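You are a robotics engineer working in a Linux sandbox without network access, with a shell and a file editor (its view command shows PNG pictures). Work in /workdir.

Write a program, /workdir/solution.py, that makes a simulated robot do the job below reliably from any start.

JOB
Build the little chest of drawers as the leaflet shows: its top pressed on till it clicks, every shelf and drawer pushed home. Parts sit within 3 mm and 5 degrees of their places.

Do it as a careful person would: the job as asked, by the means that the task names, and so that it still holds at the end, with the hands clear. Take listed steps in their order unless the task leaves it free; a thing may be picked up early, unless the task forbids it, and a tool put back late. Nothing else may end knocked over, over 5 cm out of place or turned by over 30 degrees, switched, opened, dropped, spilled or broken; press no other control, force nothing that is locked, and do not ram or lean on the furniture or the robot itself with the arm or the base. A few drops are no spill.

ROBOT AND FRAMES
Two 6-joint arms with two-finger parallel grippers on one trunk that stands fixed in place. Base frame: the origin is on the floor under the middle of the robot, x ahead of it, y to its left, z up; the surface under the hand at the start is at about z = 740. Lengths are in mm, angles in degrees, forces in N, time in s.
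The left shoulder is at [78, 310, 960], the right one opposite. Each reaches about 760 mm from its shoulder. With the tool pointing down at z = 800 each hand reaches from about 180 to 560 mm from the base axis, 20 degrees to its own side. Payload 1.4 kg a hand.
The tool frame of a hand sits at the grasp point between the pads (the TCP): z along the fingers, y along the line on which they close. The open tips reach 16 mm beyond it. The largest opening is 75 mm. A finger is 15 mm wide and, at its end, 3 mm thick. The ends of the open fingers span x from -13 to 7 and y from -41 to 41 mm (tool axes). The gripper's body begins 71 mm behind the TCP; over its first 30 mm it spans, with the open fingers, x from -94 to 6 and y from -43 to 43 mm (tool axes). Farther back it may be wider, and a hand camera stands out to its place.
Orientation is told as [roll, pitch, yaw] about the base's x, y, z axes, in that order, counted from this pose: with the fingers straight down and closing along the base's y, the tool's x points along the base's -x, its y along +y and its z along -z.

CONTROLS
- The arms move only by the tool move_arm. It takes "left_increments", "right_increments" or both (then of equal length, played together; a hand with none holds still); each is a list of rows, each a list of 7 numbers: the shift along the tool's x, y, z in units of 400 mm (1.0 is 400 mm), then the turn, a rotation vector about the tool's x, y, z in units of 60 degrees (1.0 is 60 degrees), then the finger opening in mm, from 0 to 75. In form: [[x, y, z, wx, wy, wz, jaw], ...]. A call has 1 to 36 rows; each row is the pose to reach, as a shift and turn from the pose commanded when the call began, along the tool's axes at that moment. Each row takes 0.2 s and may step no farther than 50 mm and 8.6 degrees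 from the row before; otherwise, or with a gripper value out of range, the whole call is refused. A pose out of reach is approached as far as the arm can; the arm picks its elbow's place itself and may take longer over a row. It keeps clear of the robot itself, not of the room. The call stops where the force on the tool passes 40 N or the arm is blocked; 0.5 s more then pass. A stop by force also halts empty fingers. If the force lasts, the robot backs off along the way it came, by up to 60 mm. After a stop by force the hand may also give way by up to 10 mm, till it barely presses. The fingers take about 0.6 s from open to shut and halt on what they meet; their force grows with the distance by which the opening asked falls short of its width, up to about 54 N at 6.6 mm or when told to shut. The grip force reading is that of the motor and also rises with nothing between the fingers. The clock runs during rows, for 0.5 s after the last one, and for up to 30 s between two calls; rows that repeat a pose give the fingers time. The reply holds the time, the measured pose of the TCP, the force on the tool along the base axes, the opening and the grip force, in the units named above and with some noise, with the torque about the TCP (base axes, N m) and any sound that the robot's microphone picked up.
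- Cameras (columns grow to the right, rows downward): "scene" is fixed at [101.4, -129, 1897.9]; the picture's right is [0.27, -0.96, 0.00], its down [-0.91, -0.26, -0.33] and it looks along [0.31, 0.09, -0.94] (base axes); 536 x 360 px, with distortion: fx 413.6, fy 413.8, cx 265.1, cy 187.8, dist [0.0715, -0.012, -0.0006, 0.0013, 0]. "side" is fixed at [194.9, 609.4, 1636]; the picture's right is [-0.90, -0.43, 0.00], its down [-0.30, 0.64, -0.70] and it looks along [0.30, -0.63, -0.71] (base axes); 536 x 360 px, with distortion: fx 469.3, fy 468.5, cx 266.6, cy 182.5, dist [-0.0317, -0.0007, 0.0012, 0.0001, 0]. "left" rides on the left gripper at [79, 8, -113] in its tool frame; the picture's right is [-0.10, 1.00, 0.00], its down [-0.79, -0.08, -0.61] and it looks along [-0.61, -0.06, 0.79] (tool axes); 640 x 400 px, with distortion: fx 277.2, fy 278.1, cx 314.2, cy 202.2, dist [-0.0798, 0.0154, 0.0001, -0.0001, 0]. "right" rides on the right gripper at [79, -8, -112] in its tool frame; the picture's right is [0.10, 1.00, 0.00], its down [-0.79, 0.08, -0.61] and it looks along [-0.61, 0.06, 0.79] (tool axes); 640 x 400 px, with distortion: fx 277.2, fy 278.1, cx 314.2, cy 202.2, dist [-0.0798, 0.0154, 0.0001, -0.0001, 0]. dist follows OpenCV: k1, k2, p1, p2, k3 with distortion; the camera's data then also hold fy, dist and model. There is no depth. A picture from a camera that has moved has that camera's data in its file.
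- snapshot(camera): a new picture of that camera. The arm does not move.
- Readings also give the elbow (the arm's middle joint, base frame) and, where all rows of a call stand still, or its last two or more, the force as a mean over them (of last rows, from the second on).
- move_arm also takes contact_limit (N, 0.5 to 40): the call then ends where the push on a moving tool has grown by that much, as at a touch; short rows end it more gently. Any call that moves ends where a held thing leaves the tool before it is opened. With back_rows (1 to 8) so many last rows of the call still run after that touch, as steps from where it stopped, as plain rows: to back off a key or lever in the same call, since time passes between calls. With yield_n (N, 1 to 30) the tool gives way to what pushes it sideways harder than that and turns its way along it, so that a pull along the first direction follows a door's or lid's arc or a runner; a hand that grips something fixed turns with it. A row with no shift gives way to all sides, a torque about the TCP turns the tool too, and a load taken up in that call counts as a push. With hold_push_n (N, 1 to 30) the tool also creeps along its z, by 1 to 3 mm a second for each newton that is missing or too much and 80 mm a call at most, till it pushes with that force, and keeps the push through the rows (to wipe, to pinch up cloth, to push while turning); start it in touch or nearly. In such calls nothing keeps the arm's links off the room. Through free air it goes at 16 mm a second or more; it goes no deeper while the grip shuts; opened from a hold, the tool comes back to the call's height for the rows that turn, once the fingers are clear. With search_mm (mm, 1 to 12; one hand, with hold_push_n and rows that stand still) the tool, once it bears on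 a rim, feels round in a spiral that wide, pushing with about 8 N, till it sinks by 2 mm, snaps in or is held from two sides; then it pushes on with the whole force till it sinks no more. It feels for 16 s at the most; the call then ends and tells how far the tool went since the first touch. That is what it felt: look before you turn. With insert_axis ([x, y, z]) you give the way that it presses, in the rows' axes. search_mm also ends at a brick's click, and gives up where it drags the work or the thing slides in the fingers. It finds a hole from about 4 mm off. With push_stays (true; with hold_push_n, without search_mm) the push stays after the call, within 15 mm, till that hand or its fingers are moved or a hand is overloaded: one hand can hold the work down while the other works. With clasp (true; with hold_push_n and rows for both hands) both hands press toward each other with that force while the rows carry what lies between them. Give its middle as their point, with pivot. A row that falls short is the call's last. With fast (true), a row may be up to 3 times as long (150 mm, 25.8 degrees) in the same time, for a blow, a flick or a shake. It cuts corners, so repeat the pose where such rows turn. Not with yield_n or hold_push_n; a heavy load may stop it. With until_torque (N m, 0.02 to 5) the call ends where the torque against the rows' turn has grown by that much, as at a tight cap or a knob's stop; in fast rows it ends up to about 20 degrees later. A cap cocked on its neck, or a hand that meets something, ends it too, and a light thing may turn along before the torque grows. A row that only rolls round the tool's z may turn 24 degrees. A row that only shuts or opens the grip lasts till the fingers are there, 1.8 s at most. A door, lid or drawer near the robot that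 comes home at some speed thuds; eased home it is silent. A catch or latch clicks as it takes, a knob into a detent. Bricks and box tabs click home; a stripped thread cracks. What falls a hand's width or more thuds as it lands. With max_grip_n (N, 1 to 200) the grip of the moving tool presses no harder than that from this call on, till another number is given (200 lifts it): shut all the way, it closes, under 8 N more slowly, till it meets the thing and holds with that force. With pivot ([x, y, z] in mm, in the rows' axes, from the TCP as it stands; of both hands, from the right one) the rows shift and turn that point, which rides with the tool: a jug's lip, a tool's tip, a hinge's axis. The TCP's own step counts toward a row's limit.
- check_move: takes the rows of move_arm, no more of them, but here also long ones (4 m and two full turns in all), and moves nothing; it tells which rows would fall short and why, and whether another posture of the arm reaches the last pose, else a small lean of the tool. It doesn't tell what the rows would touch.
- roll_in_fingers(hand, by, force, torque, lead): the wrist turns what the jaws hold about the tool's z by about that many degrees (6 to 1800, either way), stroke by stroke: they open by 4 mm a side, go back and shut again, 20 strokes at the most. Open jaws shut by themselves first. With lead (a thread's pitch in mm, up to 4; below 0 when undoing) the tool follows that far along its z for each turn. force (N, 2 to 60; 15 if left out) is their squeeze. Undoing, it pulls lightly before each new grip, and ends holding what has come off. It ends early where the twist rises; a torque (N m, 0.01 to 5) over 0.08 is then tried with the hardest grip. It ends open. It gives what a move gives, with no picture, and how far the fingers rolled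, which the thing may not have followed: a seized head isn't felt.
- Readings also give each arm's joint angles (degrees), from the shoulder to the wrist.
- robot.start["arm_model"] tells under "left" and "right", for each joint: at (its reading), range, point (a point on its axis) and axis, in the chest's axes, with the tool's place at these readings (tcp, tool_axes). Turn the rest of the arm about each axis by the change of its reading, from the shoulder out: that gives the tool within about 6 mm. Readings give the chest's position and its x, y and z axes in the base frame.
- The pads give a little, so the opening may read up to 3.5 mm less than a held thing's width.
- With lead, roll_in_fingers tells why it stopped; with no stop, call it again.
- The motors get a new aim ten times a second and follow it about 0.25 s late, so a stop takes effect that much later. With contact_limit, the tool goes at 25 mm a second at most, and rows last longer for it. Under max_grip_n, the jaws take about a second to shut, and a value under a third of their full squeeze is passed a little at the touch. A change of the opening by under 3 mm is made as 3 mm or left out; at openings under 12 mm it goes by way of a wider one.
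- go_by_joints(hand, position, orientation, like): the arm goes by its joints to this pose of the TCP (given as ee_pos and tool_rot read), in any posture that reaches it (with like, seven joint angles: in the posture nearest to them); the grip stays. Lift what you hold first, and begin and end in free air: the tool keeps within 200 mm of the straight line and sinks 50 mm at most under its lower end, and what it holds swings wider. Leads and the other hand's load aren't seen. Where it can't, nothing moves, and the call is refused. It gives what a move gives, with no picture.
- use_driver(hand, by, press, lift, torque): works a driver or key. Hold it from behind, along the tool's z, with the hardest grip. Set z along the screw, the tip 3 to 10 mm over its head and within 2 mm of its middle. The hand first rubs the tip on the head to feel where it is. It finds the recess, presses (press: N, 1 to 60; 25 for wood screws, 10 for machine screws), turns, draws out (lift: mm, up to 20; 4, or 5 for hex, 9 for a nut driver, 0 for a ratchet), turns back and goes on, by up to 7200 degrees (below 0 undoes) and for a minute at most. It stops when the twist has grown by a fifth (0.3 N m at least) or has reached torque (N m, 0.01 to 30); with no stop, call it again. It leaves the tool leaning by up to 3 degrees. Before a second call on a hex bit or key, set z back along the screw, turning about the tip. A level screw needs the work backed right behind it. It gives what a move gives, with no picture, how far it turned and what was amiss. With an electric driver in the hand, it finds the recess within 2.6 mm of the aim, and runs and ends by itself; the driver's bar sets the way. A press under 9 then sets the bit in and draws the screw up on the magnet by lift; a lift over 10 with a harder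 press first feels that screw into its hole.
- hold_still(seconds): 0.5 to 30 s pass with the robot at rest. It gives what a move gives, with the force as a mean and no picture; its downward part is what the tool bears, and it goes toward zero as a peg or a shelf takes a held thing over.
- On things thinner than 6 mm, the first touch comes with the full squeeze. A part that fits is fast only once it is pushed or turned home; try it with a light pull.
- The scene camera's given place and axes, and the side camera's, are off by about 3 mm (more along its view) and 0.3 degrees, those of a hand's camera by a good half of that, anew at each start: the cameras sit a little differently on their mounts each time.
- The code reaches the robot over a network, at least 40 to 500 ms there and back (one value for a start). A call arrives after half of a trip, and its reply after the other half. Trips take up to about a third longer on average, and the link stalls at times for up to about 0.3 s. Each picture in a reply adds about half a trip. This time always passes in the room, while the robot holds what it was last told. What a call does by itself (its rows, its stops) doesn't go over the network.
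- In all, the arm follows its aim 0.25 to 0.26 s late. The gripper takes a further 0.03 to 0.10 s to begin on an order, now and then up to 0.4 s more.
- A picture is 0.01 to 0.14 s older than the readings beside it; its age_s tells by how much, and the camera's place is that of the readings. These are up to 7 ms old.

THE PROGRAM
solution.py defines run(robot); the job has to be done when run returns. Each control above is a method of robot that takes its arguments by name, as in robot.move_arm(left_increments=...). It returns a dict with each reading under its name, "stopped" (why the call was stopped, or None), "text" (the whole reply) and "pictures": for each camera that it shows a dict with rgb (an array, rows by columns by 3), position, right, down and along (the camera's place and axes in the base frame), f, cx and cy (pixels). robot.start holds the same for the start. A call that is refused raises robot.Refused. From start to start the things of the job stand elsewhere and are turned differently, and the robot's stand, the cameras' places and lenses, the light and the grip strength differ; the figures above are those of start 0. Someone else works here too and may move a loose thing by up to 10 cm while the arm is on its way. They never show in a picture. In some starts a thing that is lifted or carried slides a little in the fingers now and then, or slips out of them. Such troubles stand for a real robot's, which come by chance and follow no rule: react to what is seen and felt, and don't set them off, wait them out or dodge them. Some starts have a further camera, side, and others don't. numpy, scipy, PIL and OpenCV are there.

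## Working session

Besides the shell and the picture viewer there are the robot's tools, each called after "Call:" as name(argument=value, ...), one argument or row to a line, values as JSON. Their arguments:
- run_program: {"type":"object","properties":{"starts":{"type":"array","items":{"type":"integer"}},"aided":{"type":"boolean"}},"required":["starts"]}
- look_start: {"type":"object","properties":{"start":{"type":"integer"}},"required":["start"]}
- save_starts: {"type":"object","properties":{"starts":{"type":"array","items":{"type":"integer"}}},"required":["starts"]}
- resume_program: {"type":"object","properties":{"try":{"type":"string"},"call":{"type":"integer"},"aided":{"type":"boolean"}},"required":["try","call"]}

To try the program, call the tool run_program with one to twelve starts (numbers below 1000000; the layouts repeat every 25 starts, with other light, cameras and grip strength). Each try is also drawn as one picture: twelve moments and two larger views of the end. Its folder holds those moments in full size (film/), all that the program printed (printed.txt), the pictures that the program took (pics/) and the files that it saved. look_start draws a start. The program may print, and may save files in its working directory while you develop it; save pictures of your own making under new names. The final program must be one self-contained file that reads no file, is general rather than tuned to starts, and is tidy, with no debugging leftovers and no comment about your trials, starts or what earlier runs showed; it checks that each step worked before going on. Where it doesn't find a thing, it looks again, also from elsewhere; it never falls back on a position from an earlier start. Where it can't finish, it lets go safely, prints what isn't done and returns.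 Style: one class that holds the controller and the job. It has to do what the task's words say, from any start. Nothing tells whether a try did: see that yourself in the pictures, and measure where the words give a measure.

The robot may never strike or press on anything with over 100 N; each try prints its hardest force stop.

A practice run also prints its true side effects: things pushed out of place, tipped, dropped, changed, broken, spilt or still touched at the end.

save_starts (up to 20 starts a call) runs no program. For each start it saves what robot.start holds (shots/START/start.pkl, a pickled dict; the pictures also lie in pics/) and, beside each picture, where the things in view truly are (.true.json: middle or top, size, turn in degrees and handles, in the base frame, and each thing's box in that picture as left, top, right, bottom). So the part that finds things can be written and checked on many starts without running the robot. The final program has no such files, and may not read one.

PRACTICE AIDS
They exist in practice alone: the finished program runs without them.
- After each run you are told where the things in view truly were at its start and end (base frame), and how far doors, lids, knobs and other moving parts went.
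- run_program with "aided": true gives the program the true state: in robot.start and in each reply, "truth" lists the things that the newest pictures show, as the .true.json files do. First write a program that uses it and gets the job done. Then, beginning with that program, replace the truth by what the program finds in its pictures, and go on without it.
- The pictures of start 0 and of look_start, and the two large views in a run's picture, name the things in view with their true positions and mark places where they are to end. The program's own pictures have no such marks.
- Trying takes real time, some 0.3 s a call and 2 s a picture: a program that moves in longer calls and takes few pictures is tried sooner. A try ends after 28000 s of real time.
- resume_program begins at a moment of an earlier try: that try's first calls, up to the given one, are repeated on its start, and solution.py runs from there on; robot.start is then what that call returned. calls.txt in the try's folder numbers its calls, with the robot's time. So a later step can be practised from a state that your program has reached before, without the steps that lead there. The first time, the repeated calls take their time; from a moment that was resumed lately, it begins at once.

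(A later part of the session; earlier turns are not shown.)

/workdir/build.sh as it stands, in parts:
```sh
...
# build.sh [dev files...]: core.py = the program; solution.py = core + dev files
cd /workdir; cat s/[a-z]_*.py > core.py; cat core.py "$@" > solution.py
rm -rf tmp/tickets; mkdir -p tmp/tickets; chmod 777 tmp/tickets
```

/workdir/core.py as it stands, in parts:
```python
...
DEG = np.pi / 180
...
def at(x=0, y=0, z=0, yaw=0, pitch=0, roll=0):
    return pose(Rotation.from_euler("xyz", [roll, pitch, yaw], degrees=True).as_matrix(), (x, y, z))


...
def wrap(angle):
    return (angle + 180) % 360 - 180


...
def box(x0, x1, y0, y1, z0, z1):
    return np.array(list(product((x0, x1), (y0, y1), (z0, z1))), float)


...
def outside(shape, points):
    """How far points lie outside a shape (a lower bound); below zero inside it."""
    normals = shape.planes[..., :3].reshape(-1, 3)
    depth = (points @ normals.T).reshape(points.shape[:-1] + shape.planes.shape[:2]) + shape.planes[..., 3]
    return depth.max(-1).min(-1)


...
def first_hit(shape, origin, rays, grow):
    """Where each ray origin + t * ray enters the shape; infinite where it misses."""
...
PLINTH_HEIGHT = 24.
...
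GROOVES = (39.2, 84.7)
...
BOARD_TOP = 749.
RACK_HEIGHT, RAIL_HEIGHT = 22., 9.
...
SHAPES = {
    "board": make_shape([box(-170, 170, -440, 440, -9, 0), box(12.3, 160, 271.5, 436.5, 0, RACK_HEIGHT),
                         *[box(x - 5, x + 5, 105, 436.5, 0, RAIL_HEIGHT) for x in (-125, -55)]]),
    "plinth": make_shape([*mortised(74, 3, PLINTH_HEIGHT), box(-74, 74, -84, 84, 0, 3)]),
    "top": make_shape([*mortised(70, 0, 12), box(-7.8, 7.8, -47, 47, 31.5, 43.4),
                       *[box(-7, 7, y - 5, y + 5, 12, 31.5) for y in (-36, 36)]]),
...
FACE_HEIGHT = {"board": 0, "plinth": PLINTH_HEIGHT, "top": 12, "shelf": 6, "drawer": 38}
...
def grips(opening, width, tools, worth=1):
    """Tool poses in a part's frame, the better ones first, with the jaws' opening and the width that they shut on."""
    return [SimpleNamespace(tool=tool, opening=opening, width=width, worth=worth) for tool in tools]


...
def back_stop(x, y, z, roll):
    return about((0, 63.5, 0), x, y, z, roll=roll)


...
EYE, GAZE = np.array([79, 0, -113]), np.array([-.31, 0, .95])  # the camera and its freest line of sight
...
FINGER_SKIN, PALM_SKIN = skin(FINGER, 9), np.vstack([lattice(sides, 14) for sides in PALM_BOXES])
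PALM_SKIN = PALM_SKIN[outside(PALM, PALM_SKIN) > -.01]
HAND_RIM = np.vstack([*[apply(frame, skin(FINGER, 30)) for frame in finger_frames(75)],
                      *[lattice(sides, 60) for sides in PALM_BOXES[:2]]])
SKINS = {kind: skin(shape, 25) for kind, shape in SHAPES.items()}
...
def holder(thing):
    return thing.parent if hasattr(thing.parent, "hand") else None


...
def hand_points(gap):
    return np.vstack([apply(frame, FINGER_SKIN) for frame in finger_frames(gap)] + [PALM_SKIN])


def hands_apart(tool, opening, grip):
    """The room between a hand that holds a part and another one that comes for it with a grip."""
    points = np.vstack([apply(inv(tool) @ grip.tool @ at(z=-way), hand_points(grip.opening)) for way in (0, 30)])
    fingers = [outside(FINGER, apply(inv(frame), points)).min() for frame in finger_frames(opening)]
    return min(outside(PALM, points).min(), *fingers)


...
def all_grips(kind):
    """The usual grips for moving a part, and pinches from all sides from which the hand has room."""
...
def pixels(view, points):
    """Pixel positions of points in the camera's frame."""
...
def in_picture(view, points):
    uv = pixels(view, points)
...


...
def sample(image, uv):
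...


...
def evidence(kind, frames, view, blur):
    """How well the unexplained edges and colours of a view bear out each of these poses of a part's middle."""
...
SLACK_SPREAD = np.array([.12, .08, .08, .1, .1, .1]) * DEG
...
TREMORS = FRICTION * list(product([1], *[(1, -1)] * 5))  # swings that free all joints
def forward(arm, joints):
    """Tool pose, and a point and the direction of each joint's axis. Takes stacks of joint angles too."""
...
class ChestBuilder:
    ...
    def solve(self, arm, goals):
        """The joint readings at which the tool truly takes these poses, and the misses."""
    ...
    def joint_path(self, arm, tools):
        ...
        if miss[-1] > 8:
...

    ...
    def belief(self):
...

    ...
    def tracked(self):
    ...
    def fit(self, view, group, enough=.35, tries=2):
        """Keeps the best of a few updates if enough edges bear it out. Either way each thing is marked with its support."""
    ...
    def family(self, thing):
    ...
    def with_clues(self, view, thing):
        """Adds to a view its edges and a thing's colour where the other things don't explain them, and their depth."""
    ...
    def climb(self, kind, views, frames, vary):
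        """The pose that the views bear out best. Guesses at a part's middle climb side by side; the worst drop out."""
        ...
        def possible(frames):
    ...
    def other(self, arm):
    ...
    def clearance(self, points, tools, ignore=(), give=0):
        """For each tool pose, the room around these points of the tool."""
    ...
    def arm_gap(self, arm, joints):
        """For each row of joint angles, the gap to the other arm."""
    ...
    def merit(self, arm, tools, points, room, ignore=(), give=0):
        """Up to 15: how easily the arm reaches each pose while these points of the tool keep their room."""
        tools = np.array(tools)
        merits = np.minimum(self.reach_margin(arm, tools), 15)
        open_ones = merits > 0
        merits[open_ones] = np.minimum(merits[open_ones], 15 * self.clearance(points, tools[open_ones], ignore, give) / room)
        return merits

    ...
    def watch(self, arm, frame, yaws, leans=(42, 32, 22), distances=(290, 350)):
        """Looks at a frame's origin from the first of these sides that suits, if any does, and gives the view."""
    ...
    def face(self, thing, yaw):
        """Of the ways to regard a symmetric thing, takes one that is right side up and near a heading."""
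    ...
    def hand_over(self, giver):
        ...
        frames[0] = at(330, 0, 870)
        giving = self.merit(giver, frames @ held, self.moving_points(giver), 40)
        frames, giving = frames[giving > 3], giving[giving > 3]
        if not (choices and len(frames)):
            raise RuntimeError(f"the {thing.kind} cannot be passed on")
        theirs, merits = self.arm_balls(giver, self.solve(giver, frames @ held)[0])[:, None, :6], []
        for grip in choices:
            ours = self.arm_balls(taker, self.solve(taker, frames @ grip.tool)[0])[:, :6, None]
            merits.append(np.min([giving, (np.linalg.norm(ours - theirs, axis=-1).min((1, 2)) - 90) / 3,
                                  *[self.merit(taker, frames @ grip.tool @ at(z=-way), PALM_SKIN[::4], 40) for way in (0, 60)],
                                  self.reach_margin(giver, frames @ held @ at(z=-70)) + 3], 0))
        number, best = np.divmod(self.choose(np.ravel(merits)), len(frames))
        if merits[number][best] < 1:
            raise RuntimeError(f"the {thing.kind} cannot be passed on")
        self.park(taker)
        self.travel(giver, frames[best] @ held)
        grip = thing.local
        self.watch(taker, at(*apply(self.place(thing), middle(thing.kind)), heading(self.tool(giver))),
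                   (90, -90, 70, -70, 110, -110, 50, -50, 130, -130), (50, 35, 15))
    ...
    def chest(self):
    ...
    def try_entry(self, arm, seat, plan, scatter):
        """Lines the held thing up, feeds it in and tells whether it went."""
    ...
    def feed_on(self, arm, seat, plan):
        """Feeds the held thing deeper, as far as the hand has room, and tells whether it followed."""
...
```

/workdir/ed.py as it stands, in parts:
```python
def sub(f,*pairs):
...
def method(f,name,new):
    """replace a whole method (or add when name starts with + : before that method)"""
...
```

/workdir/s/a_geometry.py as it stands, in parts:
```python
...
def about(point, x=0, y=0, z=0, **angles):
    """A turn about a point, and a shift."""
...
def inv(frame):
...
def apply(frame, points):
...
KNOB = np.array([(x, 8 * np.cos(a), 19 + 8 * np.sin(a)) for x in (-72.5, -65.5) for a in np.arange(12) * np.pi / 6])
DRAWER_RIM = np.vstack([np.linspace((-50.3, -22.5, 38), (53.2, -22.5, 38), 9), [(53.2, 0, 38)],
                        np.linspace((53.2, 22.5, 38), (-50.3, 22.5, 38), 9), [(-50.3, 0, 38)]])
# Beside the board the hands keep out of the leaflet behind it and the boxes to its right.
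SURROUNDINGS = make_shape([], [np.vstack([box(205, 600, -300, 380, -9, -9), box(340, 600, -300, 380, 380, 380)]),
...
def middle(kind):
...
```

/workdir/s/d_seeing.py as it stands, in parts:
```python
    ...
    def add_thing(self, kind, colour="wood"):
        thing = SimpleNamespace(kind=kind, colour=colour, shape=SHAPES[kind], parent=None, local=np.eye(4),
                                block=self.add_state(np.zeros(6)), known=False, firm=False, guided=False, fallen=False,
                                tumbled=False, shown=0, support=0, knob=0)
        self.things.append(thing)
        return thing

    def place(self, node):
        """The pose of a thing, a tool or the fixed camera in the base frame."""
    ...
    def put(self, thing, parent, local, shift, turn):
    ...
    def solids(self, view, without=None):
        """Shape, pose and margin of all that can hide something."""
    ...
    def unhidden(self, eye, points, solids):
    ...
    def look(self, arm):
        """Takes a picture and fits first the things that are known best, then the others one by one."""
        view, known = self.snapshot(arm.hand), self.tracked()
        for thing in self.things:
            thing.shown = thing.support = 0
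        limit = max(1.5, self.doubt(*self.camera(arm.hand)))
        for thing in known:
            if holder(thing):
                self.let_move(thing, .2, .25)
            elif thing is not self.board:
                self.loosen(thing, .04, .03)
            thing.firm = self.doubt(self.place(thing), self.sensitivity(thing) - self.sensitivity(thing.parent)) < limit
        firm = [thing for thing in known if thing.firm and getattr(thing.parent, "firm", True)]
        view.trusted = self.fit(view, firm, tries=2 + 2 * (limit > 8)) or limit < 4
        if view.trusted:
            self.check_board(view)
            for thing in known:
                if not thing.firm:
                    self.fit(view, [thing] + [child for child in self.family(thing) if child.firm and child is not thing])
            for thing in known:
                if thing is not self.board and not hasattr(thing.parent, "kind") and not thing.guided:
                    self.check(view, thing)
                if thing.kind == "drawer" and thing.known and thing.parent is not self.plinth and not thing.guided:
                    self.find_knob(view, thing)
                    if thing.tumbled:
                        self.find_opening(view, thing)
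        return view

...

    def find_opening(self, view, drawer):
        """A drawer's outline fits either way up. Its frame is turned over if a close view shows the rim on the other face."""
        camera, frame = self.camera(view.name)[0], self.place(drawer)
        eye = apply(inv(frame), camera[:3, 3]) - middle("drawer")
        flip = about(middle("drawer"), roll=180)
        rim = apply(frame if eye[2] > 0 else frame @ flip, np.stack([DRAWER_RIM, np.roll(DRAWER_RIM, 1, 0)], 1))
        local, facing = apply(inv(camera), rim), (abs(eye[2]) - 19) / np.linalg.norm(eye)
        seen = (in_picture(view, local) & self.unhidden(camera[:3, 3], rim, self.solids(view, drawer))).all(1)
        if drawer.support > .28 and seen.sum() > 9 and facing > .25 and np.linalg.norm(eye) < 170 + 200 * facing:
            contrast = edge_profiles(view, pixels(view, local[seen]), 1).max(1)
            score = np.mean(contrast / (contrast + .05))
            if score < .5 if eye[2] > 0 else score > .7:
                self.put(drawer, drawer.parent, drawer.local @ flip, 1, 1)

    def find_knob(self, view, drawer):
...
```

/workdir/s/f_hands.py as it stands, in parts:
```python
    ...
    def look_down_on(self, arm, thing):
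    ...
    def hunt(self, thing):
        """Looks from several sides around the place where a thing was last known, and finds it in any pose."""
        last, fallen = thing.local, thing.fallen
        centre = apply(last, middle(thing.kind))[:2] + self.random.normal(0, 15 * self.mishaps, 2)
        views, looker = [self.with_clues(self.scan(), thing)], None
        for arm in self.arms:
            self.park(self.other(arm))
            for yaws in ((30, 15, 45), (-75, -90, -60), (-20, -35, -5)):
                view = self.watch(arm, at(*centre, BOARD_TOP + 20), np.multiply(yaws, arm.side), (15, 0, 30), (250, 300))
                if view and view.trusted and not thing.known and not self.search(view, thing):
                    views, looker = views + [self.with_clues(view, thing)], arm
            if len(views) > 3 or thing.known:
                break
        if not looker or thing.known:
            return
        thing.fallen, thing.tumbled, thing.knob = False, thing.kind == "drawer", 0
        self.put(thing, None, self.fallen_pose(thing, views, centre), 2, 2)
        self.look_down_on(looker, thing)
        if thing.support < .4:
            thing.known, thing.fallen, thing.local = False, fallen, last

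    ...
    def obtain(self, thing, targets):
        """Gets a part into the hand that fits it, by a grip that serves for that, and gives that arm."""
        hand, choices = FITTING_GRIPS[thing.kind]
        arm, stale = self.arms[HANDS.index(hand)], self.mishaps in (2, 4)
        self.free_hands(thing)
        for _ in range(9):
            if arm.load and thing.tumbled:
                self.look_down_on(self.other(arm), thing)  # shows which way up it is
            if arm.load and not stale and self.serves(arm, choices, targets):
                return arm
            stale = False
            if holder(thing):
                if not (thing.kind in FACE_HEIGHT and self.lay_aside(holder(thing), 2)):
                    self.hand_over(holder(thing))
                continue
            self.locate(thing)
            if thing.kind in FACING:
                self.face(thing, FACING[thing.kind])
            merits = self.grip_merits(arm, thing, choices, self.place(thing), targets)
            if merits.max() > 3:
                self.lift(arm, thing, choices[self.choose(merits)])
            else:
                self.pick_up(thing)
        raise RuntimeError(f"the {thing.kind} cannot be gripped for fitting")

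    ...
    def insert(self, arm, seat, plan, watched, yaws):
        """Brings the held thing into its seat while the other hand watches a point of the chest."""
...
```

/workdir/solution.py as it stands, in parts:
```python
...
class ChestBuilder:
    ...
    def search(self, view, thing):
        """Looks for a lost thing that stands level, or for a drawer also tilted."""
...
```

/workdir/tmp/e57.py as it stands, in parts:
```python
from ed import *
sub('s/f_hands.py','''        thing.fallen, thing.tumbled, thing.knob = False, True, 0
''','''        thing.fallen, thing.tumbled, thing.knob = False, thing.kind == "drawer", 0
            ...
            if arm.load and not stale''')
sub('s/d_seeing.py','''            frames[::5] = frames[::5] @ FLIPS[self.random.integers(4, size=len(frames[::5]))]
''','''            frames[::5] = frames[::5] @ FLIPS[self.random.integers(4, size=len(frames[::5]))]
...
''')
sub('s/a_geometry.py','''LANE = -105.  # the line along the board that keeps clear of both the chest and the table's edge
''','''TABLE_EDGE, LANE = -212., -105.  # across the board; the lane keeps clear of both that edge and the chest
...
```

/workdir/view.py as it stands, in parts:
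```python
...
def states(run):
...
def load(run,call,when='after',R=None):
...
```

```bash
cd /workdir && cat > tmp/e58.py <<'EOF'
from ed import *
sub('s/f_hands.py','''        thing.fallen, thing.tumbled, thing.knob = False, thing.kind == "drawer", 0
''','''        thing.fallen, thing.tumbled, thing.knob, thing.rim = False, True, 0, 0
''','''            if arm.load and thing.tumbled:
                self.look_down_on(self.other(arm), thing)  # shows which way up it is
''','')
sub('s/d_seeing.py','support=0, knob=0)','support=0, knob=0, rim=0)')
method('s/d_seeing.py','find_opening','''    def find_opening(self, view, drawer):
        """Weighs on which face of a drawer a rim is brighter than what lies within, and turns the drawer's frame to suit."""
        camera, frame = self.camera(view.name)[0], self.place(drawer)
        eye, flip = apply(inv(frame), camera[:3, 3]) - middle("drawer"), about(middle("drawer"), roll=180)
        points = apply(frame if eye[2] > 0 else frame @ flip, RIM_AND_WITHIN)
        local = apply(inv(camera), points)
        seen = (in_picture(view, local) & self.unhidden(camera[:3, 3], points, self.solids(view, drawer))).all(0)
        if drawer.support > .28 and seen.sum() > 8 and np.linalg.norm(eye) < min(4 * (abs(eye[2]) - 19), 450):
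            rim, within = sample(view.rgb, pixels(view, local[:, seen])).mean(2) + .1
            drawer.rim += np.sign(eye[2]) * np.clip((np.median(rim / within) - 1.25) / .15, -1, 1)
        if drawer.rim < 0:
            self.put(drawer, drawer.parent, drawer.local @ flip, 1, 1)
        drawer.rim = min(abs(drawer.rim), 2)
''')
sub('s/a_geometry.py','''DRAWER_RIM = np.vstack([np.linspace((-50.3, -22.5, 38), (53.2, -22.5, 38), 9), [(53.2, 0, 38)],
                        np.linspace((53.2, 22.5, 38), (-50.3, 22.5, 38), 9), [(-50.3, 0, 38)]])
''','''RIM_AND_WITHIN = np.array([list(product(np.linspace(-45, 48, 9), (-y, y), [38])) for y in (24.25, 18)])
''')
EOF
PYTHONPATH=$PYTHONPATH:. python tmp/e58.py && ./build.sh && cat > tmp/op7.py <<'EOF'
import sys; sys.path.insert(0,'/workdir')
from view import *
print(middle('drawer'))
for run in sys.argv[1:]:
    R=states(run); rim={}; L={}
    for s in R:
        if s['cam']=='scene': continue
        st=pickle.loads(s['after'])
        ks=[k for k,d in enumerate(st['drawers']) if getattr(d,'tumbled',0) and d.known and d.shown>20 and d.parent is not st['plinth'] and not d.guided]
        if not ks: continue
        b,v,_=load(run,s['call'],R=R)
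        for k in ks:
            d=b.drawers[k]; d.rim=1; b.find_opening(v,d)
            if d.rim!=1: L.setdefault(k,[]).append('%.1f'%(d.rim-1))
    for k in L: print(run,k,' '.join(L[k]).replace('1.0','1'))
EOF
python tmp/op7.py $(ls runs | grep ^035)
```

```text
[ 0.  0. 19.]
035_start2171 2 1 1 1 1 1 1 1 1 1
035_start2171 3 1 1 1 1 1 1 1 1 1 1 1 1
035_start2171 4 1 1 1 1 1 1 1 -1 1 1 1 1 1 1 1 1
035_start2171 5 1 1 1 1 1 1 1 1 1 1 1
035_start2173 0 1 1 1 1 1 1
035_start2173 1 1 1 1 1 1 1 1 1 1 1 1
035_start2173 3 1 1 1 1 1 1 1 1 1 1 1
035_start2174 0 1 1 1 1 1 1 1 1 1 1 1 1 1 1 1 1 1 1 1 1
035_start2174 1 1 1 1 1 1 1 1 1 1 1 1 1
035_start2174 5 1 1 1 1 1 1 1 1 1 1 1 1 1 1 1
035_start2177 0 1 1 1 1 1 1 1 1 1 1 1 1 1 1 1 1 1
035_start2177 2 1 1 1 0.7 1 1 1 1
035_start2177 4 1 1 1 1 1 1
035_start2179 1 1 1 1 1 1 1 1 1 1 1 1
035_start2179 2 1 1 1 1 1 1 1 1 1 1
035_start2182 1 -1 -1 -1 -1 -1 -1 -1 -1 -1
035_start2182 2 1 1 1 1 1 1 1 1 1 0.2 1 1 1
035_start2182 3 1 1 1 1 1 1 1 1 1 1 0.5 1 1 1
035_start2182 4 1 1 1 1 1 1 1
035_start2184 3 1 1 1 1 1 1 1 1 1 1 1 1 1 1 1
035_start2184 5 1 1 1 1 1 1 1 1 1 1 0.9 1 1 1
035_start2186 1 1 1 1 1 1 1 1 1 1 1
035_start2186 2 1 1 1 1 1 1 1 1 1 1 1 1 1 1 1 1 1 1
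035_start2189 2 1 1 1 1 1 1 1 1 1 1
035_start2191 3 1 1 1 1 1 1 1
035_start2191 4 1 1 1 1 1 1 1
```

```bash
cd /workdir
./build.sh && cat build.sh && wc solution.py && awk '{ if (length($0)>120) n++; if (length($0)>m) m=length($0)} END{print n, m}' solution.py && cat > tmp/unused.py <<'EOF'
import ast,re,collections
src=open('/workdir/solution.py').read(); T=ast.parse(src)
words=collections.Counter(re.findall(r'[A-Za-z_]\w*',src))
for n in ast.walk(T):
    if isinstance(n,(ast.FunctionDef,ast.ClassDef)) and words[n.name]<2: print('unused def',n.name)
    if isinstance(n,ast.FunctionDef):
        loads={x.id for x in ast.walk(n) if isinstance(x,ast.Name) and isinstance(x.ctx,ast.Load)}
        for x in ast.walk(n):
            if isinstance(x,ast.Name) and isinstance(x.ctx,ast.Store) and x.id not in loads and x.id!='_': print('unused local',n.name,x.id)
        for a in n.args.args:
            if a.arg not in loads: print('unused arg',n.name,a.arg)
    if isinstance(n,ast.keyword) and n.arg and not re.search(r'\.%s\b'%n.arg,src) and words[n.arg]<2: print('keyword once',n.arg)
for n in T.body:
    if isinstance(n,ast.Assign):
        for x in ast.walk(n.targets[0]):
            if isinstance(x,ast.Name) and words[x.id]<2: print('unused const',x.id)
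    if isinstance(n,(ast.Import,ast.ImportFrom)):
        for a in n.names:
            if words[a.asname or a.name]<2: print('unused import',a.name)
EOF
python tmp/unused.py; python tmp/smoke.py; python -m pyflakes solution.py 2>&1 | head -3
```

```text
#!/bin/bash
# build.sh [dev files...]: core.py = the program; solution.py = core + dev files
cd /workdir; cat s/[a-z]_*.py > core.py; cat core.py "$@" > solution.py
rm -rf tmp/tickets; mkdir -p tmp/tickets; chmod 777 tmp/tickets
  2225  14620 122478 solution.py
41 128
unused def wrap
unused def __init__
unused arg tool self
unused arg solve self
unused arg work_with self
unused arg joint_path self
unused arg unhidden self
unused arg climb self
unused arg moving_points self
unused arg arm_balls self
keyword once return_index
keyword once borderMode
keyword once divide
keyword once invalid
keyword once order
keyword once orientation
keyword once like
keyword once p
keyword once indices
keyword once return_predecessors
smoke ok
python3.13: No module named pyflakes
```

```bash
cd /workdir && wc -l s/*; grep -n "wrap(" -r s dev.py off.py view.py tmp/*.py | cut -c1-90 | head -5; awk 'length($0)>120 {print FILENAME": "FNR": "length($0)}' s/*.py | tr '\n' ';' | cut -c1-1500
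```

```text
   455 s/a_geometry.py
   165 s/b_pictures.py
   282 s/c_arms.py
   507 s/d_seeing.py
   167 s/e_paths.py
   446 s/f_hands.py
   199 s/g_job.py
     4 s/h_run.py
  2225 total
s/a_geometry.py:73:def wrap(angle):
tmp/rel.py:11:            y=d['yaw']+90; y=y if abs(wrap(y-heading(C)))<90 else y+180
tmp/rel.py:15:            row=[np.round(apply(inv(F),x['centre']),1).tolist()+[round(wrap(
tmp/t_knob.py:25:            err=abs(wrap(x['yaw']+90-heading(t.local)))
tmp/tru.py:10:    yaw=wrap(P['yaw']+90); yaw=yaw if abs(wrap(yaw+45))<90 else wrap(yaw+180
s/a_geometry.py: 231: 126;s/a_geometry.py: 303: 121;s/a_geometry.py: 337: 123;s/a_geometry.py: 348: 126;s/a_geometry.py: 349: 125;s/a_geometry.py: 402: 125;s/a_geometry.py: 427: 125;s/a_geometry.py: 428: 122;s/a_geometry.py: 452: 125;s/b_pictures.py: 141: 123;s/c_arms.py: 7: 125;s/c_arms.py: 73: 123;s/c_arms.py: 75: 127;s/c_arms.py: 78: 123;s/c_arms.py: 184: 123;s/c_arms.py: 248: 122;s/d_seeing.py: 178: 124;s/d_seeing.py: 221: 122;s/d_seeing.py: 254: 126;s/d_seeing.py: 272: 122;s/d_seeing.py: 285: 125;s/d_seeing.py: 395: 121;s/d_seeing.py: 422: 122;s/d_seeing.py: 424: 128;s/d_seeing.py: 436: 122;s/d_seeing.py: 459: 121;s/d_seeing.py: 465: 123;s/d_seeing.py: 497: 125;s/e_paths.py: 46: 121;s/e_paths.py: 88: 127;s/f_hands.py: 8: 125;s/f_hands.py: 20: 122;s/f_hands.py: 48: 121;s/f_hands.py: 70: 121;s/f_hands.py: 176: 128;s/f_hands.py: 191: 127;s/f_hands.py: 235: 123;s/f_hands.py: 248: 127;s/f_hands.py: 334: 125;s/f_hands.py: 386: 124;s/g_job.py: 134: 127;
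```

```bash
cd /workdir && python - <<'EOF'
import glob
for f in sorted(glob.glob('s/*.py')):
    L=open(f).read().split('\n')
    for i,l in enumerate(L):
        if len(l)>120: print(f[2],i+1,l.strip()[:400] if 0 else l)
EOF
```

```text
a 231     "drawer": make_shape([box(-57.3, 57.3, -26, 26, 0, 4), *[box(-57.3, 57.3, *y, 4, 38) for y in ((-26, -22.5), (22.5, 26))],
a 303           "drawer": [at(u, v, RAIL_HEIGHT, yaw) for u, yaw in ((-90, -35), (-80, -45), (-90, 35), (-90, 145), (-90, 215))
a 337                  [(about((57, 26, 0), x, y, z, yaw=-8 * tilt, pitch=pitch * tilt), rows) for x, y, z, tilt, rows in stops],
a 348 BACK_ENTRY = entry((0, 0, -1), (0, 0, 22), [(0, 63, 0), (0, -63, 0)], at(-1, 0, 105), (1.2, 2, 3), (5, 4, 12), (2.5, 0, 0, 0),
a 349                    [(back_stop(2.5, -9, 135, -10), 1), (back_stop(2.5, -9, 115, -10), 8), (back_stop(-1.5, -9, 115, -10), 4),
a 402     return np.array(list(product(*[np.linspace(a, b, int((b - a) / spacing) + 2) for a, b in zip(sides[::2], sides[1::2])])))
a 427     """Gripping poses, drawn back: upward where the fingers reach down beside a part on the board, else along the fingers."""
a 428     upward = (kind in FACE_HEIGHT) & (np.abs(tools[..., 2, 1]) < .3) & (tools[..., 2, 2] < -.6) & (tools[..., 2, 3] < 840)
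a 452         found += grips(opening, width, [tool for tool in tools if outside(SHAPES[kind], apply(tool, swept)).min() > 1.5], .4)
b 141         edge, face = (index[np.linspace(0, len(index) - 1, count).astype(int)] for index, count in ((seen, 80), (hit, 40)))
c 7 ERROR_SPREAD = np.r_[7, 7, 4, np.array([1, 1, 1, 1.5, 1.5, 2, 2, 2, 0, .05, .1, .4, .8, 0, .2, .04, .04, .04, .1, .1]) * DEG,
c 73     """For each row of joint angles, how far the hand, its camera and the wrist stay off the robot's stand and shoulder."""
c 75     eye, rim = tools[:, :3, :3] @ EYE + tools[:, :3, 3], HAND_RIM @ tools[:, :3, :3].transpose(0, 2, 1) + tools[:, None, :3, 3]
c 78     return np.min([*gaps, np.maximum(np.linalg.norm(eye[:, :2] - arm.lines[0, :2, 0], axis=1) - 105, eye[:, 2] - 1060)], 0)
c 184                 reset.command, reset.commanded, reset.in_step = reset.joints.copy(), forward(reset, reset.joints)[0], False
c 248         arm.focus, arm.tremor = point, TREMORS[np.linalg.norm(swings - .7 * np.outer(swings @ way, way), axis=1).argmin()]
d 178         """Keeps the best of a few updates if enough edges bear it out. Either way each thing is marked with its support."""
d 221                     self.fit(view, [thing] + [child for child in self.family(thing) if child.firm and child is not thing])
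d 254         """Follows a thing that fits badly: first near its old place, then farther off, then tilted or slid in the fingers."""
d 272             if self.fit(view, self.family(thing), max(support + .15, .5 if holder(thing) else .55 if anyhow else .42), 3):
d 285         """Weighs on which face of a drawer a rim is brighter than what lies within, and turns the drawer's frame to suit."""
d 395         return min(len(handle), len(face)) > 3 and (handle[:, 1].mean() < .85 * face[:, 1].mean()) == (thing is self.top)
d 422         depth, surfaces = (image.reshape(grid.shape[:2]).repeat(2, 0).repeat(2, 1) for image in (depths.min(0), surfaces))
d 424         alike = np.isin(surfaces, [surface for surface in np.unique(surfaces) if (colour[surfaces == surface] > 0).mean() > .6])
d 436             scores = sum(evidence(kind, broods.reshape(-1, 4, 4), view, blur) for view in views).reshape(broods.shape[:2])
d 459         return self.climb(thing.kind, [self.with_clues(view, thing)], frames[np.argsort(~possible(frames))[:4000]], vary)
d 465         shares = np.min([first_hit(other.shape, apply(inv(self.place(other)), above), rays @ self.place(other)[:3, :3], -1)
d 497             results.append((score + self.board.support + np.mean([thing.support for thing in self.uprights]), self.belief()))
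e 46         links = [points[..., 2, :] * (1 - s) + points[..., 3, :] * s for s in (0, .25, .5, .75, 1)] + [points[..., 4, :]]
e 88         """The length of each road and its cost: more where a load would fall far or land badly, or the chest is in the way."""
f 8         merits[open_ones] = np.minimum(merits[open_ones], 15 * self.clearance(points, tools[open_ones], ignore, give) / room)
f 20         merits = np.minimum(self.merit(arm, tools, hand_points(75), 30), self.arm_gap(arm, self.solve(arm, tools)[0]) / 3)
f 48                 view = self.watch(arm, at(*centre, BOARD_TOP + 20), np.multiply(yaws, arm.side), (15, 0, 30), (250, 300))
f 70                 if not (thing.known or thing.fallen or arm.load) and self.merit(arm, [goal], hand_points(75), 40)[0] > 8:
f 176         stages = stages[self.clearance(SKINS[thing.kind], stages, [thing, self.board, *self.shelves * (thing is self.top)]) > 8]
f 191         merits = np.minimum(*[self.merit(arm, at(z=rise) @ tools, hand_points(arm.opening), 6, racked, 5) for rise in (3, 25)])
f 235             worths = [grip.worth + (hands_apart(grip.tool, grip.opening, fitting[0]) > 3) * (thing.kind not in FACE_HEIGHT)
f 248                                   *[self.merit(taker, frames @ grip.tool @ at(z=-way), PALM_SKIN[::4], 40) for way in (0, 60)],
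f 334         path = self.joint_path(arm, self.chest() @ seat @ np.array(frames) @ (inv(arm.load.local) if grip is None else grip))
f 386             if self.try_entry(arm, seat, plan, min(.3 * attempt, 1)) and (not plan.wiggle or self.feed_on(arm, seat, plan)):
g 134         seats = [(shelf, at(0, y, PLINTH_HEIGHT + z + .5)) for shelf, (z, y) in zip(self.shelves, product(GROOVES, (-33, 33)))]
```

```bash
cd /workdir && cp -r s s_036 && cat > tmp/e59.py <<'EOF'
from ed import *
A,B,C,D,E,F,G=['s/'+n+'.py' for n in 'a_geometry b_pictures c_arms d_seeing e_paths f_hands g_job'.split()]
sub(A,'''def wrap(angle):
    return (angle + 180) % 360 - 180


''','',
'''box(-57.3, 57.3, -26, 26, 0, 4), *[box(-57.3, 57.3, *y, 4, 38) for y in ((-26, -22.5), (22.5, 26))],
''','''box(-57.3, 57.3, -26, 26, 0, 4),
                          box(-57.3, 57.3, -26, -22.5, 4, 38), box(-57.3, 57.3, 22.5, 26, 4, 38),
''',
'''at(u, v, RAIL_HEIGHT, yaw) for u, yaw in ((-90, -35), (-80, -45), (-90, 35), (-90, 145), (-90, 215))
''','''at(u, v, RAIL_HEIGHT, yaw)
                     for u, yaw in ((-90, -35), (-80, -45), (-90, 35), (-90, 145), (-90, 215))
''',
'''pitch=pitch * tilt), rows) for x, y, z, tilt, rows in stops],
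                 (0, 0, 0, 0))''','''pitch=pitch * tilt), rows)
                  for x, y, z, tilt, rows in stops], (0, 0, 0, 0))''',
'''(1.2, 2, 3), (5, 4, 12), (2.5, 0, 0, 0),
                   [(back_stop(2.5, -9, 135, -10), 1), (back_stop(2.5, -9, 115, -10), 8), (back_stop(-1.5, -9, 115, -10), 4),
                    (back_stop(-1, -1.5, 115, -10), 12), (back_stop(-1, 2, 113, -5), 8), (at(-.5, 1.5, 111), 6),
                    (at(-.5, -1.5, 109), 10), (at(-1, 0, 105), 6)], (2, 0, 0, 1.2))''','''(1.2, 2, 3), (5, 4, 12),
                   (2.5, 0, 0, 0),
                   [(back_stop(2.5, -9, 135, -10), 1), (back_stop(2.5, -9, 115, -10), 8),
                    (back_stop(-1.5, -9, 115, -10), 4), (back_stop(-1, -1.5, 115, -10), 12),
                    (back_stop(-1, 2, 113, -5), 8), (at(-.5, 1.5, 111), 6), (at(-.5, -1.5, 109), 10),
                    (at(-1, 0, 105), 6)], (2, 0, 0, 1.2))''',
'''    return np.array(list(product(*[np.linspace(a, b, int((b - a) / spacing) + 2) for a, b in zip(sides[::2], sides[1::2])])))
''','''    axes = [np.linspace(a, b, int((b - a) / spacing) + 2) for a, b in zip(sides[::2], sides[1::2])]
    return np.array(list(product(*axes)))
''',
'''    """Gripping poses, drawn back: upward where the fingers reach down beside a part on the board, else along the fingers."""
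    upward = (kind in FACE_HEIGHT) & (np.abs(tools[..., 2, 1]) < .3) & (tools[..., 2, 2] < -.6) & (tools[..., 2, 3] < 840)
''','''    """Gripping poses, drawn back: upward where the fingers reach down beside a lying part, else along the fingers."""
    reaching_down = (np.abs(tools[..., 2, 1]) < .3) & (tools[..., 2, 2] < -.6) & (tools[..., 2, 3] < 840)
    upward = reaching_down & (kind in FACE_HEIGHT)
''',
'''        found += grips(opening, width, [tool for tool in tools if outside(SHAPES[kind], apply(tool, swept)).min() > 1.5], .4)
''','''        roomy = [tool for tool in tools if outside(SHAPES[kind], apply(tool, swept)).min() > 1.5]
        found += grips(opening, width, roomy, .4)
''')
sub(B,'''astype(int)] for index, count in ((seen, 80), (hit, 40)))''','''astype(int)]
                      for index, count in ((seen, 80), (hit, 40)))''')
sub(C,'''ERROR_SPREAD = np.r_[7, 7, 4, np.array([1, 1, 1, 1.5, 1.5, 2, 2, 2, 0, .05, .1, .4, .8, 0, .2, .04, .04, .04, .1, .1]) * DEG,
                     SLACK_SPREAD, 1.8, 1.8, 1.8, np.full(3, .2 * DEG)]''','''ERROR_SPREAD = np.r_[7, 7, 4, DEG, DEG,  # the shoulder's place and tilt
                     np.array([1, 1.5, 1.5, 2, 2, 2]) * DEG,  # the joints' zeros
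                     np.array([0, .05, .1, .4, .8, 0]) * DEG,  # their sag per N m
                     np.array([.2, .04, .04, .04, .1, .1]) * DEG,  # their backlash
                     SLACK_SPREAD, 1.8, 1.8, 1.8, np.full(3, .2 * DEG)]  # the rest, and the camera's mount''',
'''how far the hand, its camera and the wrist stay off the robot's stand and shoulder."""''','''how far hand, camera and wrist stay off the robot's stand and shoulder."""''',
'''    eye, rim = tools[:, :3, :3] @ EYE + tools[:, :3, 3], HAND_RIM @ tools[:, :3, :3].transpose(0, 2, 1) + tools[:, None, :3, 3]
''','''    eye = tools[:, :3, :3] @ EYE + tools[:, :3, 3]
    rim = HAND_RIM @ tools[:, :3, :3].transpose(0, 2, 1) + tools[:, None, :3, 3]
''',
'''    return np.min([*gaps, np.maximum(np.linalg.norm(eye[:, :2] - arm.lines[0, :2, 0], axis=1) - 105, eye[:, 2] - 1060)], 0)
''','''    off_shoulder = np.maximum(np.linalg.norm(eye[:, :2] - arm.lines[0, :2, 0], axis=1) - 105, eye[:, 2] - 1060)
    return np.min([*gaps, off_shoulder], 0)
''',
'''                reset.command, reset.commanded, reset.in_step = reset.joints.copy(), forward(reset, reset.joints)[0], False
''','''                reset.command, reset.commanded = reset.joints.copy(), forward(reset, reset.joints)[0]
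                reset.in_step = False
''',
'''        arm.focus, arm.tremor = point, TREMORS[np.linalg.norm(swings - .7 * np.outer(swings @ way, way), axis=1).argmin()]
''','''        harm = np.linalg.norm(swings - .7 * np.outer(swings @ way, way), axis=1)
        arm.focus, arm.tremor = point, TREMORS[harm.argmin()]
''')
sub(D,'''"""Keeps the best of a few updates if enough edges bear it out. Either way each thing is marked with its support."""''','''"""Keeps the best of a few updates if enough edges bear it out. Either way it notes each thing's support."""''',
'''                    self.fit(view, [thing] + [child for child in self.family(thing) if child.firm and child is not thing])
''','''                    self.fit(view, [thing] + [child for child in self.family(thing)[1:] if child.firm])
''',
'''"""Follows a thing that fits badly: first near its old place, then farther off, then tilted or slid in the fingers."""''','''"""Follows a thing that fits badly: near its old place, then farther off, then tilted or slid in the fingers."""''',
'''            if self.fit(view, self.family(thing), max(support + .15, .5 if holder(thing) else .55 if anyhow else .42), 3):
''','''            enough = .5 if holder(thing) else .55 if anyhow else .42
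            if self.fit(view, self.family(thing), max(support + .15, enough), 3):
''',
'''"""Weighs on which face of a drawer a rim is brighter than what lies within, and turns the drawer's frame to suit."""''','''"""Weighs on which face of a drawer a rim is brighter than what lies within, and turns its frame to suit."""''',
'''        return min(len(handle), len(face)) > 3 and (handle[:, 1].mean() < .85 * face[:, 1].mean()) == (thing is self.top)
''','''        if min(len(handle), len(face)) < 4:
            return False
        return (handle[:, 1].mean() < .85 * face[:, 1].mean()) == (thing is self.top)
''',
'''        depth, surfaces = (image.reshape(grid.shape[:2]).repeat(2, 0).repeat(2, 1) for image in (depths.min(0), surfaces))
''','''        depth, surfaces = (image.reshape(grid.shape[:2]).repeat(2, 0).repeat(2, 1)
                           for image in (depths.min(0), surfaces))
''',
'''        alike = np.isin(surfaces, [surface for surface in np.unique(surfaces) if (colour[surfaces == surface] > 0).mean() > .6])
''','''        alike = np.isin(surfaces, [one for one in np.unique(surfaces) if (colour[surfaces == one] > 0).mean() > .6])
''',
'''            scores = sum(evidence(kind, broods.reshape(-1, 4, 4), view, blur) for view in views).reshape(broods.shape[:2])
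''','''            scores = sum(evidence(kind, broods.reshape(-1, 4, 4), view, blur) for view in views)
            scores = scores.reshape(broods.shape[:2])
''',
'''        return self.climb(thing.kind, [self.with_clues(view, thing)], frames[np.argsort(~possible(frames))[:4000]], vary)
''','''        frames = frames[np.argsort(~possible(frames))[:4000]]
        return self.climb(thing.kind, [self.with_clues(view, thing)], frames, vary)
''',
'''        shares = np.min([first_hit(other.shape, apply(inv(self.place(other)), above), rays @ self.place(other)[:3, :3], -1)
                         for other in self.tracked()], 0, initial=1)
''','''        solids = [(other.shape, self.place(other)) for other in self.tracked()]
        shares = np.min([first_hit(shape, apply(inv(frame), above), rays @ frame[:3, :3], -1)
                         for shape, frame in solids], 0, initial=1)
''',
'''            results.append((score + self.board.support + np.mean([thing.support for thing in self.uprights]), self.belief()))
''','''            support = self.board.support + np.mean([thing.support for thing in self.uprights])
            results.append((score + support, self.belief()))
''')
sub(E,''' for s in (0, .25, .5, .75, 1)] + [points[..., 4, :]]
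        return np.concatenate([np.stack(links, -2), hand], -2)''',''' for s in (0, .25, .5, .75, 1)]
        return np.concatenate([np.stack([*links, points[..., 4, :]], -2), hand], -2)''',
'''"""The length of each road and its cost: more where a load would fall far or land badly, or the chest is in the way."""''','''"""Each road's length and cost: more where a load would fall far or land badly, or the chest is in the way."""''')
sub(F,'''        open_ones = merits > 0
        merits[open_ones] = np.minimum(merits[open_ones], 15 * self.clearance(points, tools[open_ones], ignore, give) / room)
''','''        reached = merits > 0
        merits[reached] = np.minimum(merits[reached], 15 * self.clearance(points, tools[reached], ignore, give) / room)
''',
'''        merits = np.minimum(self.merit(arm, tools, hand_points(75), 30), self.arm_gap(arm, self.solve(arm, tools)[0]) / 3)
''','''        gaps = self.arm_gap(arm, self.solve(arm, tools)[0])
        merits = np.minimum(self.merit(arm, tools, hand_points(75), 30), gaps / 3)
''',
'''                view = self.watch(arm, at(*centre, BOARD_TOP + 20), np.multiply(yaws, arm.side), (15, 0, 30), (250, 300))
''','''                view = self.watch(arm, at(*centre, BOARD_TOP + 20), np.multiply(yaws, arm.side), (15, 0, 30),
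                                  (250, 300))
''',
'''                if not (thing.known or thing.fallen or arm.load) and self.merit(arm, [goal], hand_points(75), 40)[0] > 8:
''','''                needless = thing.known or thing.fallen or arm.load
                if not needless and self.merit(arm, [goal], hand_points(75), 40)[0] > 8:
''',
'''        stages = stages[self.clearance(SKINS[thing.kind], stages, [thing, self.board, *self.shelves * (thing is self.top)]) > 8]
''','''        beneath = [self.board, *self.shelves] if thing is self.top else [self.board]
        stages = stages[self.clearance(SKINS[thing.kind], stages, [thing, *beneath]) > 8]
''',
'''hand_points(arm.opening), 6, racked, 5) for rise in (3, 25)])''','''hand_points(arm.opening), 6, racked, 5)
                              for rise in (3, 25)])''',
'''            worths = [grip.worth + (hands_apart(grip.tool, grip.opening, fitting[0]) > 3) * (thing.kind not in FACE_HEIGHT)
                      + .3 * self.random.random() for grip in spare]
''','''            panel_in_hand = thing.kind not in FACE_HEIGHT
            worths = [grip.worth + (hands_apart(grip.tool, grip.opening, fitting[0]) > 3) * panel_in_hand
                      + .3 * self.random.random() for grip in spare]
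''',
'''            merits.append(np.min([giving, (np.linalg.norm(ours - theirs, axis=-1).min((1, 2)) - 90) / 3,
                                  *[self.merit(taker, frames @ grip.tool @ at(z=-way), PALM_SKIN[::4], 40) for way in (0, 60)],
''','''            taking = [self.merit(taker, frames @ grip.tool @ at(z=-way), PALM_SKIN[::4], 40) for way in (0, 60)]
            merits.append(np.min([giving, *taking, (np.linalg.norm(ours - theirs, axis=-1).min((1, 2)) - 90) / 3,
''',
'''        path = self.joint_path(arm, self.chest() @ seat @ np.array(frames) @ (inv(arm.load.local) if grip is None else grip))
''','''        grip = inv(arm.load.local) if grip is None else grip
        path = self.joint_path(arm, self.chest() @ seat @ np.array(frames) @ grip)
''',
'''            if self.try_entry(arm, seat, plan, min(.3 * attempt, 1)) and (not plan.wiggle or self.feed_on(arm, seat, plan)):
''','''            entered = self.try_entry(arm, seat, plan, min(.3 * attempt, 1))
            if entered and (not plan.wiggle or self.feed_on(arm, seat, plan)):
''')
sub(G,'''        seats = [(shelf, at(0, y, PLINTH_HEIGHT + z + .5)) for shelf, (z, y) in zip(self.shelves, product(GROOVES, (-33, 33)))]
''','''        seats = [(shelf, at(0, y, PLINTH_HEIGHT + z + .5))
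                 for shelf, (z, y) in zip(self.shelves, product(GROOVES, (-33, 33)))]
''')
EOF
cp core.py tmp/core_old.py; PYTHONPATH=$PYTHONPATH:. python tmp/e59.py && ./build.sh && awk 'length($0)>120 {print FILENAME": "FNR": "length($0)}' s/*.py; echo "def wrap(a): return (a+180)%360-180" >> off.py; cd tmp && PYTHONPATH=$PYTHONPATH:..:. python -c "
import core,core_old,numpy as np
print(np.allclose(core.ERROR_SPREAD,core_old.ERROR_SPREAD), np.allclose(core.SHAPES['drawer'].edges,core_old.SHAPES['drawer'].edges), len(core.all_grips('drawer'))==len(core_old.all_grips('drawer')))"; cd ..; python tmp/smoke.py; time python tmp/t_plan3.py 7 | tail -3 | cut -c1-200
```

```text
True True True
smoke ok
7 b [415 -50] site [ 85 -10] -50 ltF0|rpF0|lrF0^100|ldF0^100|llF0^100|lb0^100rbF0H|rtF2|ls0lsF0|ls0lsF0|ls0lsF0|ls0lsF0|rd50ldF0|rd52ldF0|ld52ldF0|rd0ldF0|rd0ldF0|rd0ldF0|| routes 109 max 1.0s 43s
real	0m44.187s
user	0m44.001s
sys	0m0.118s
```

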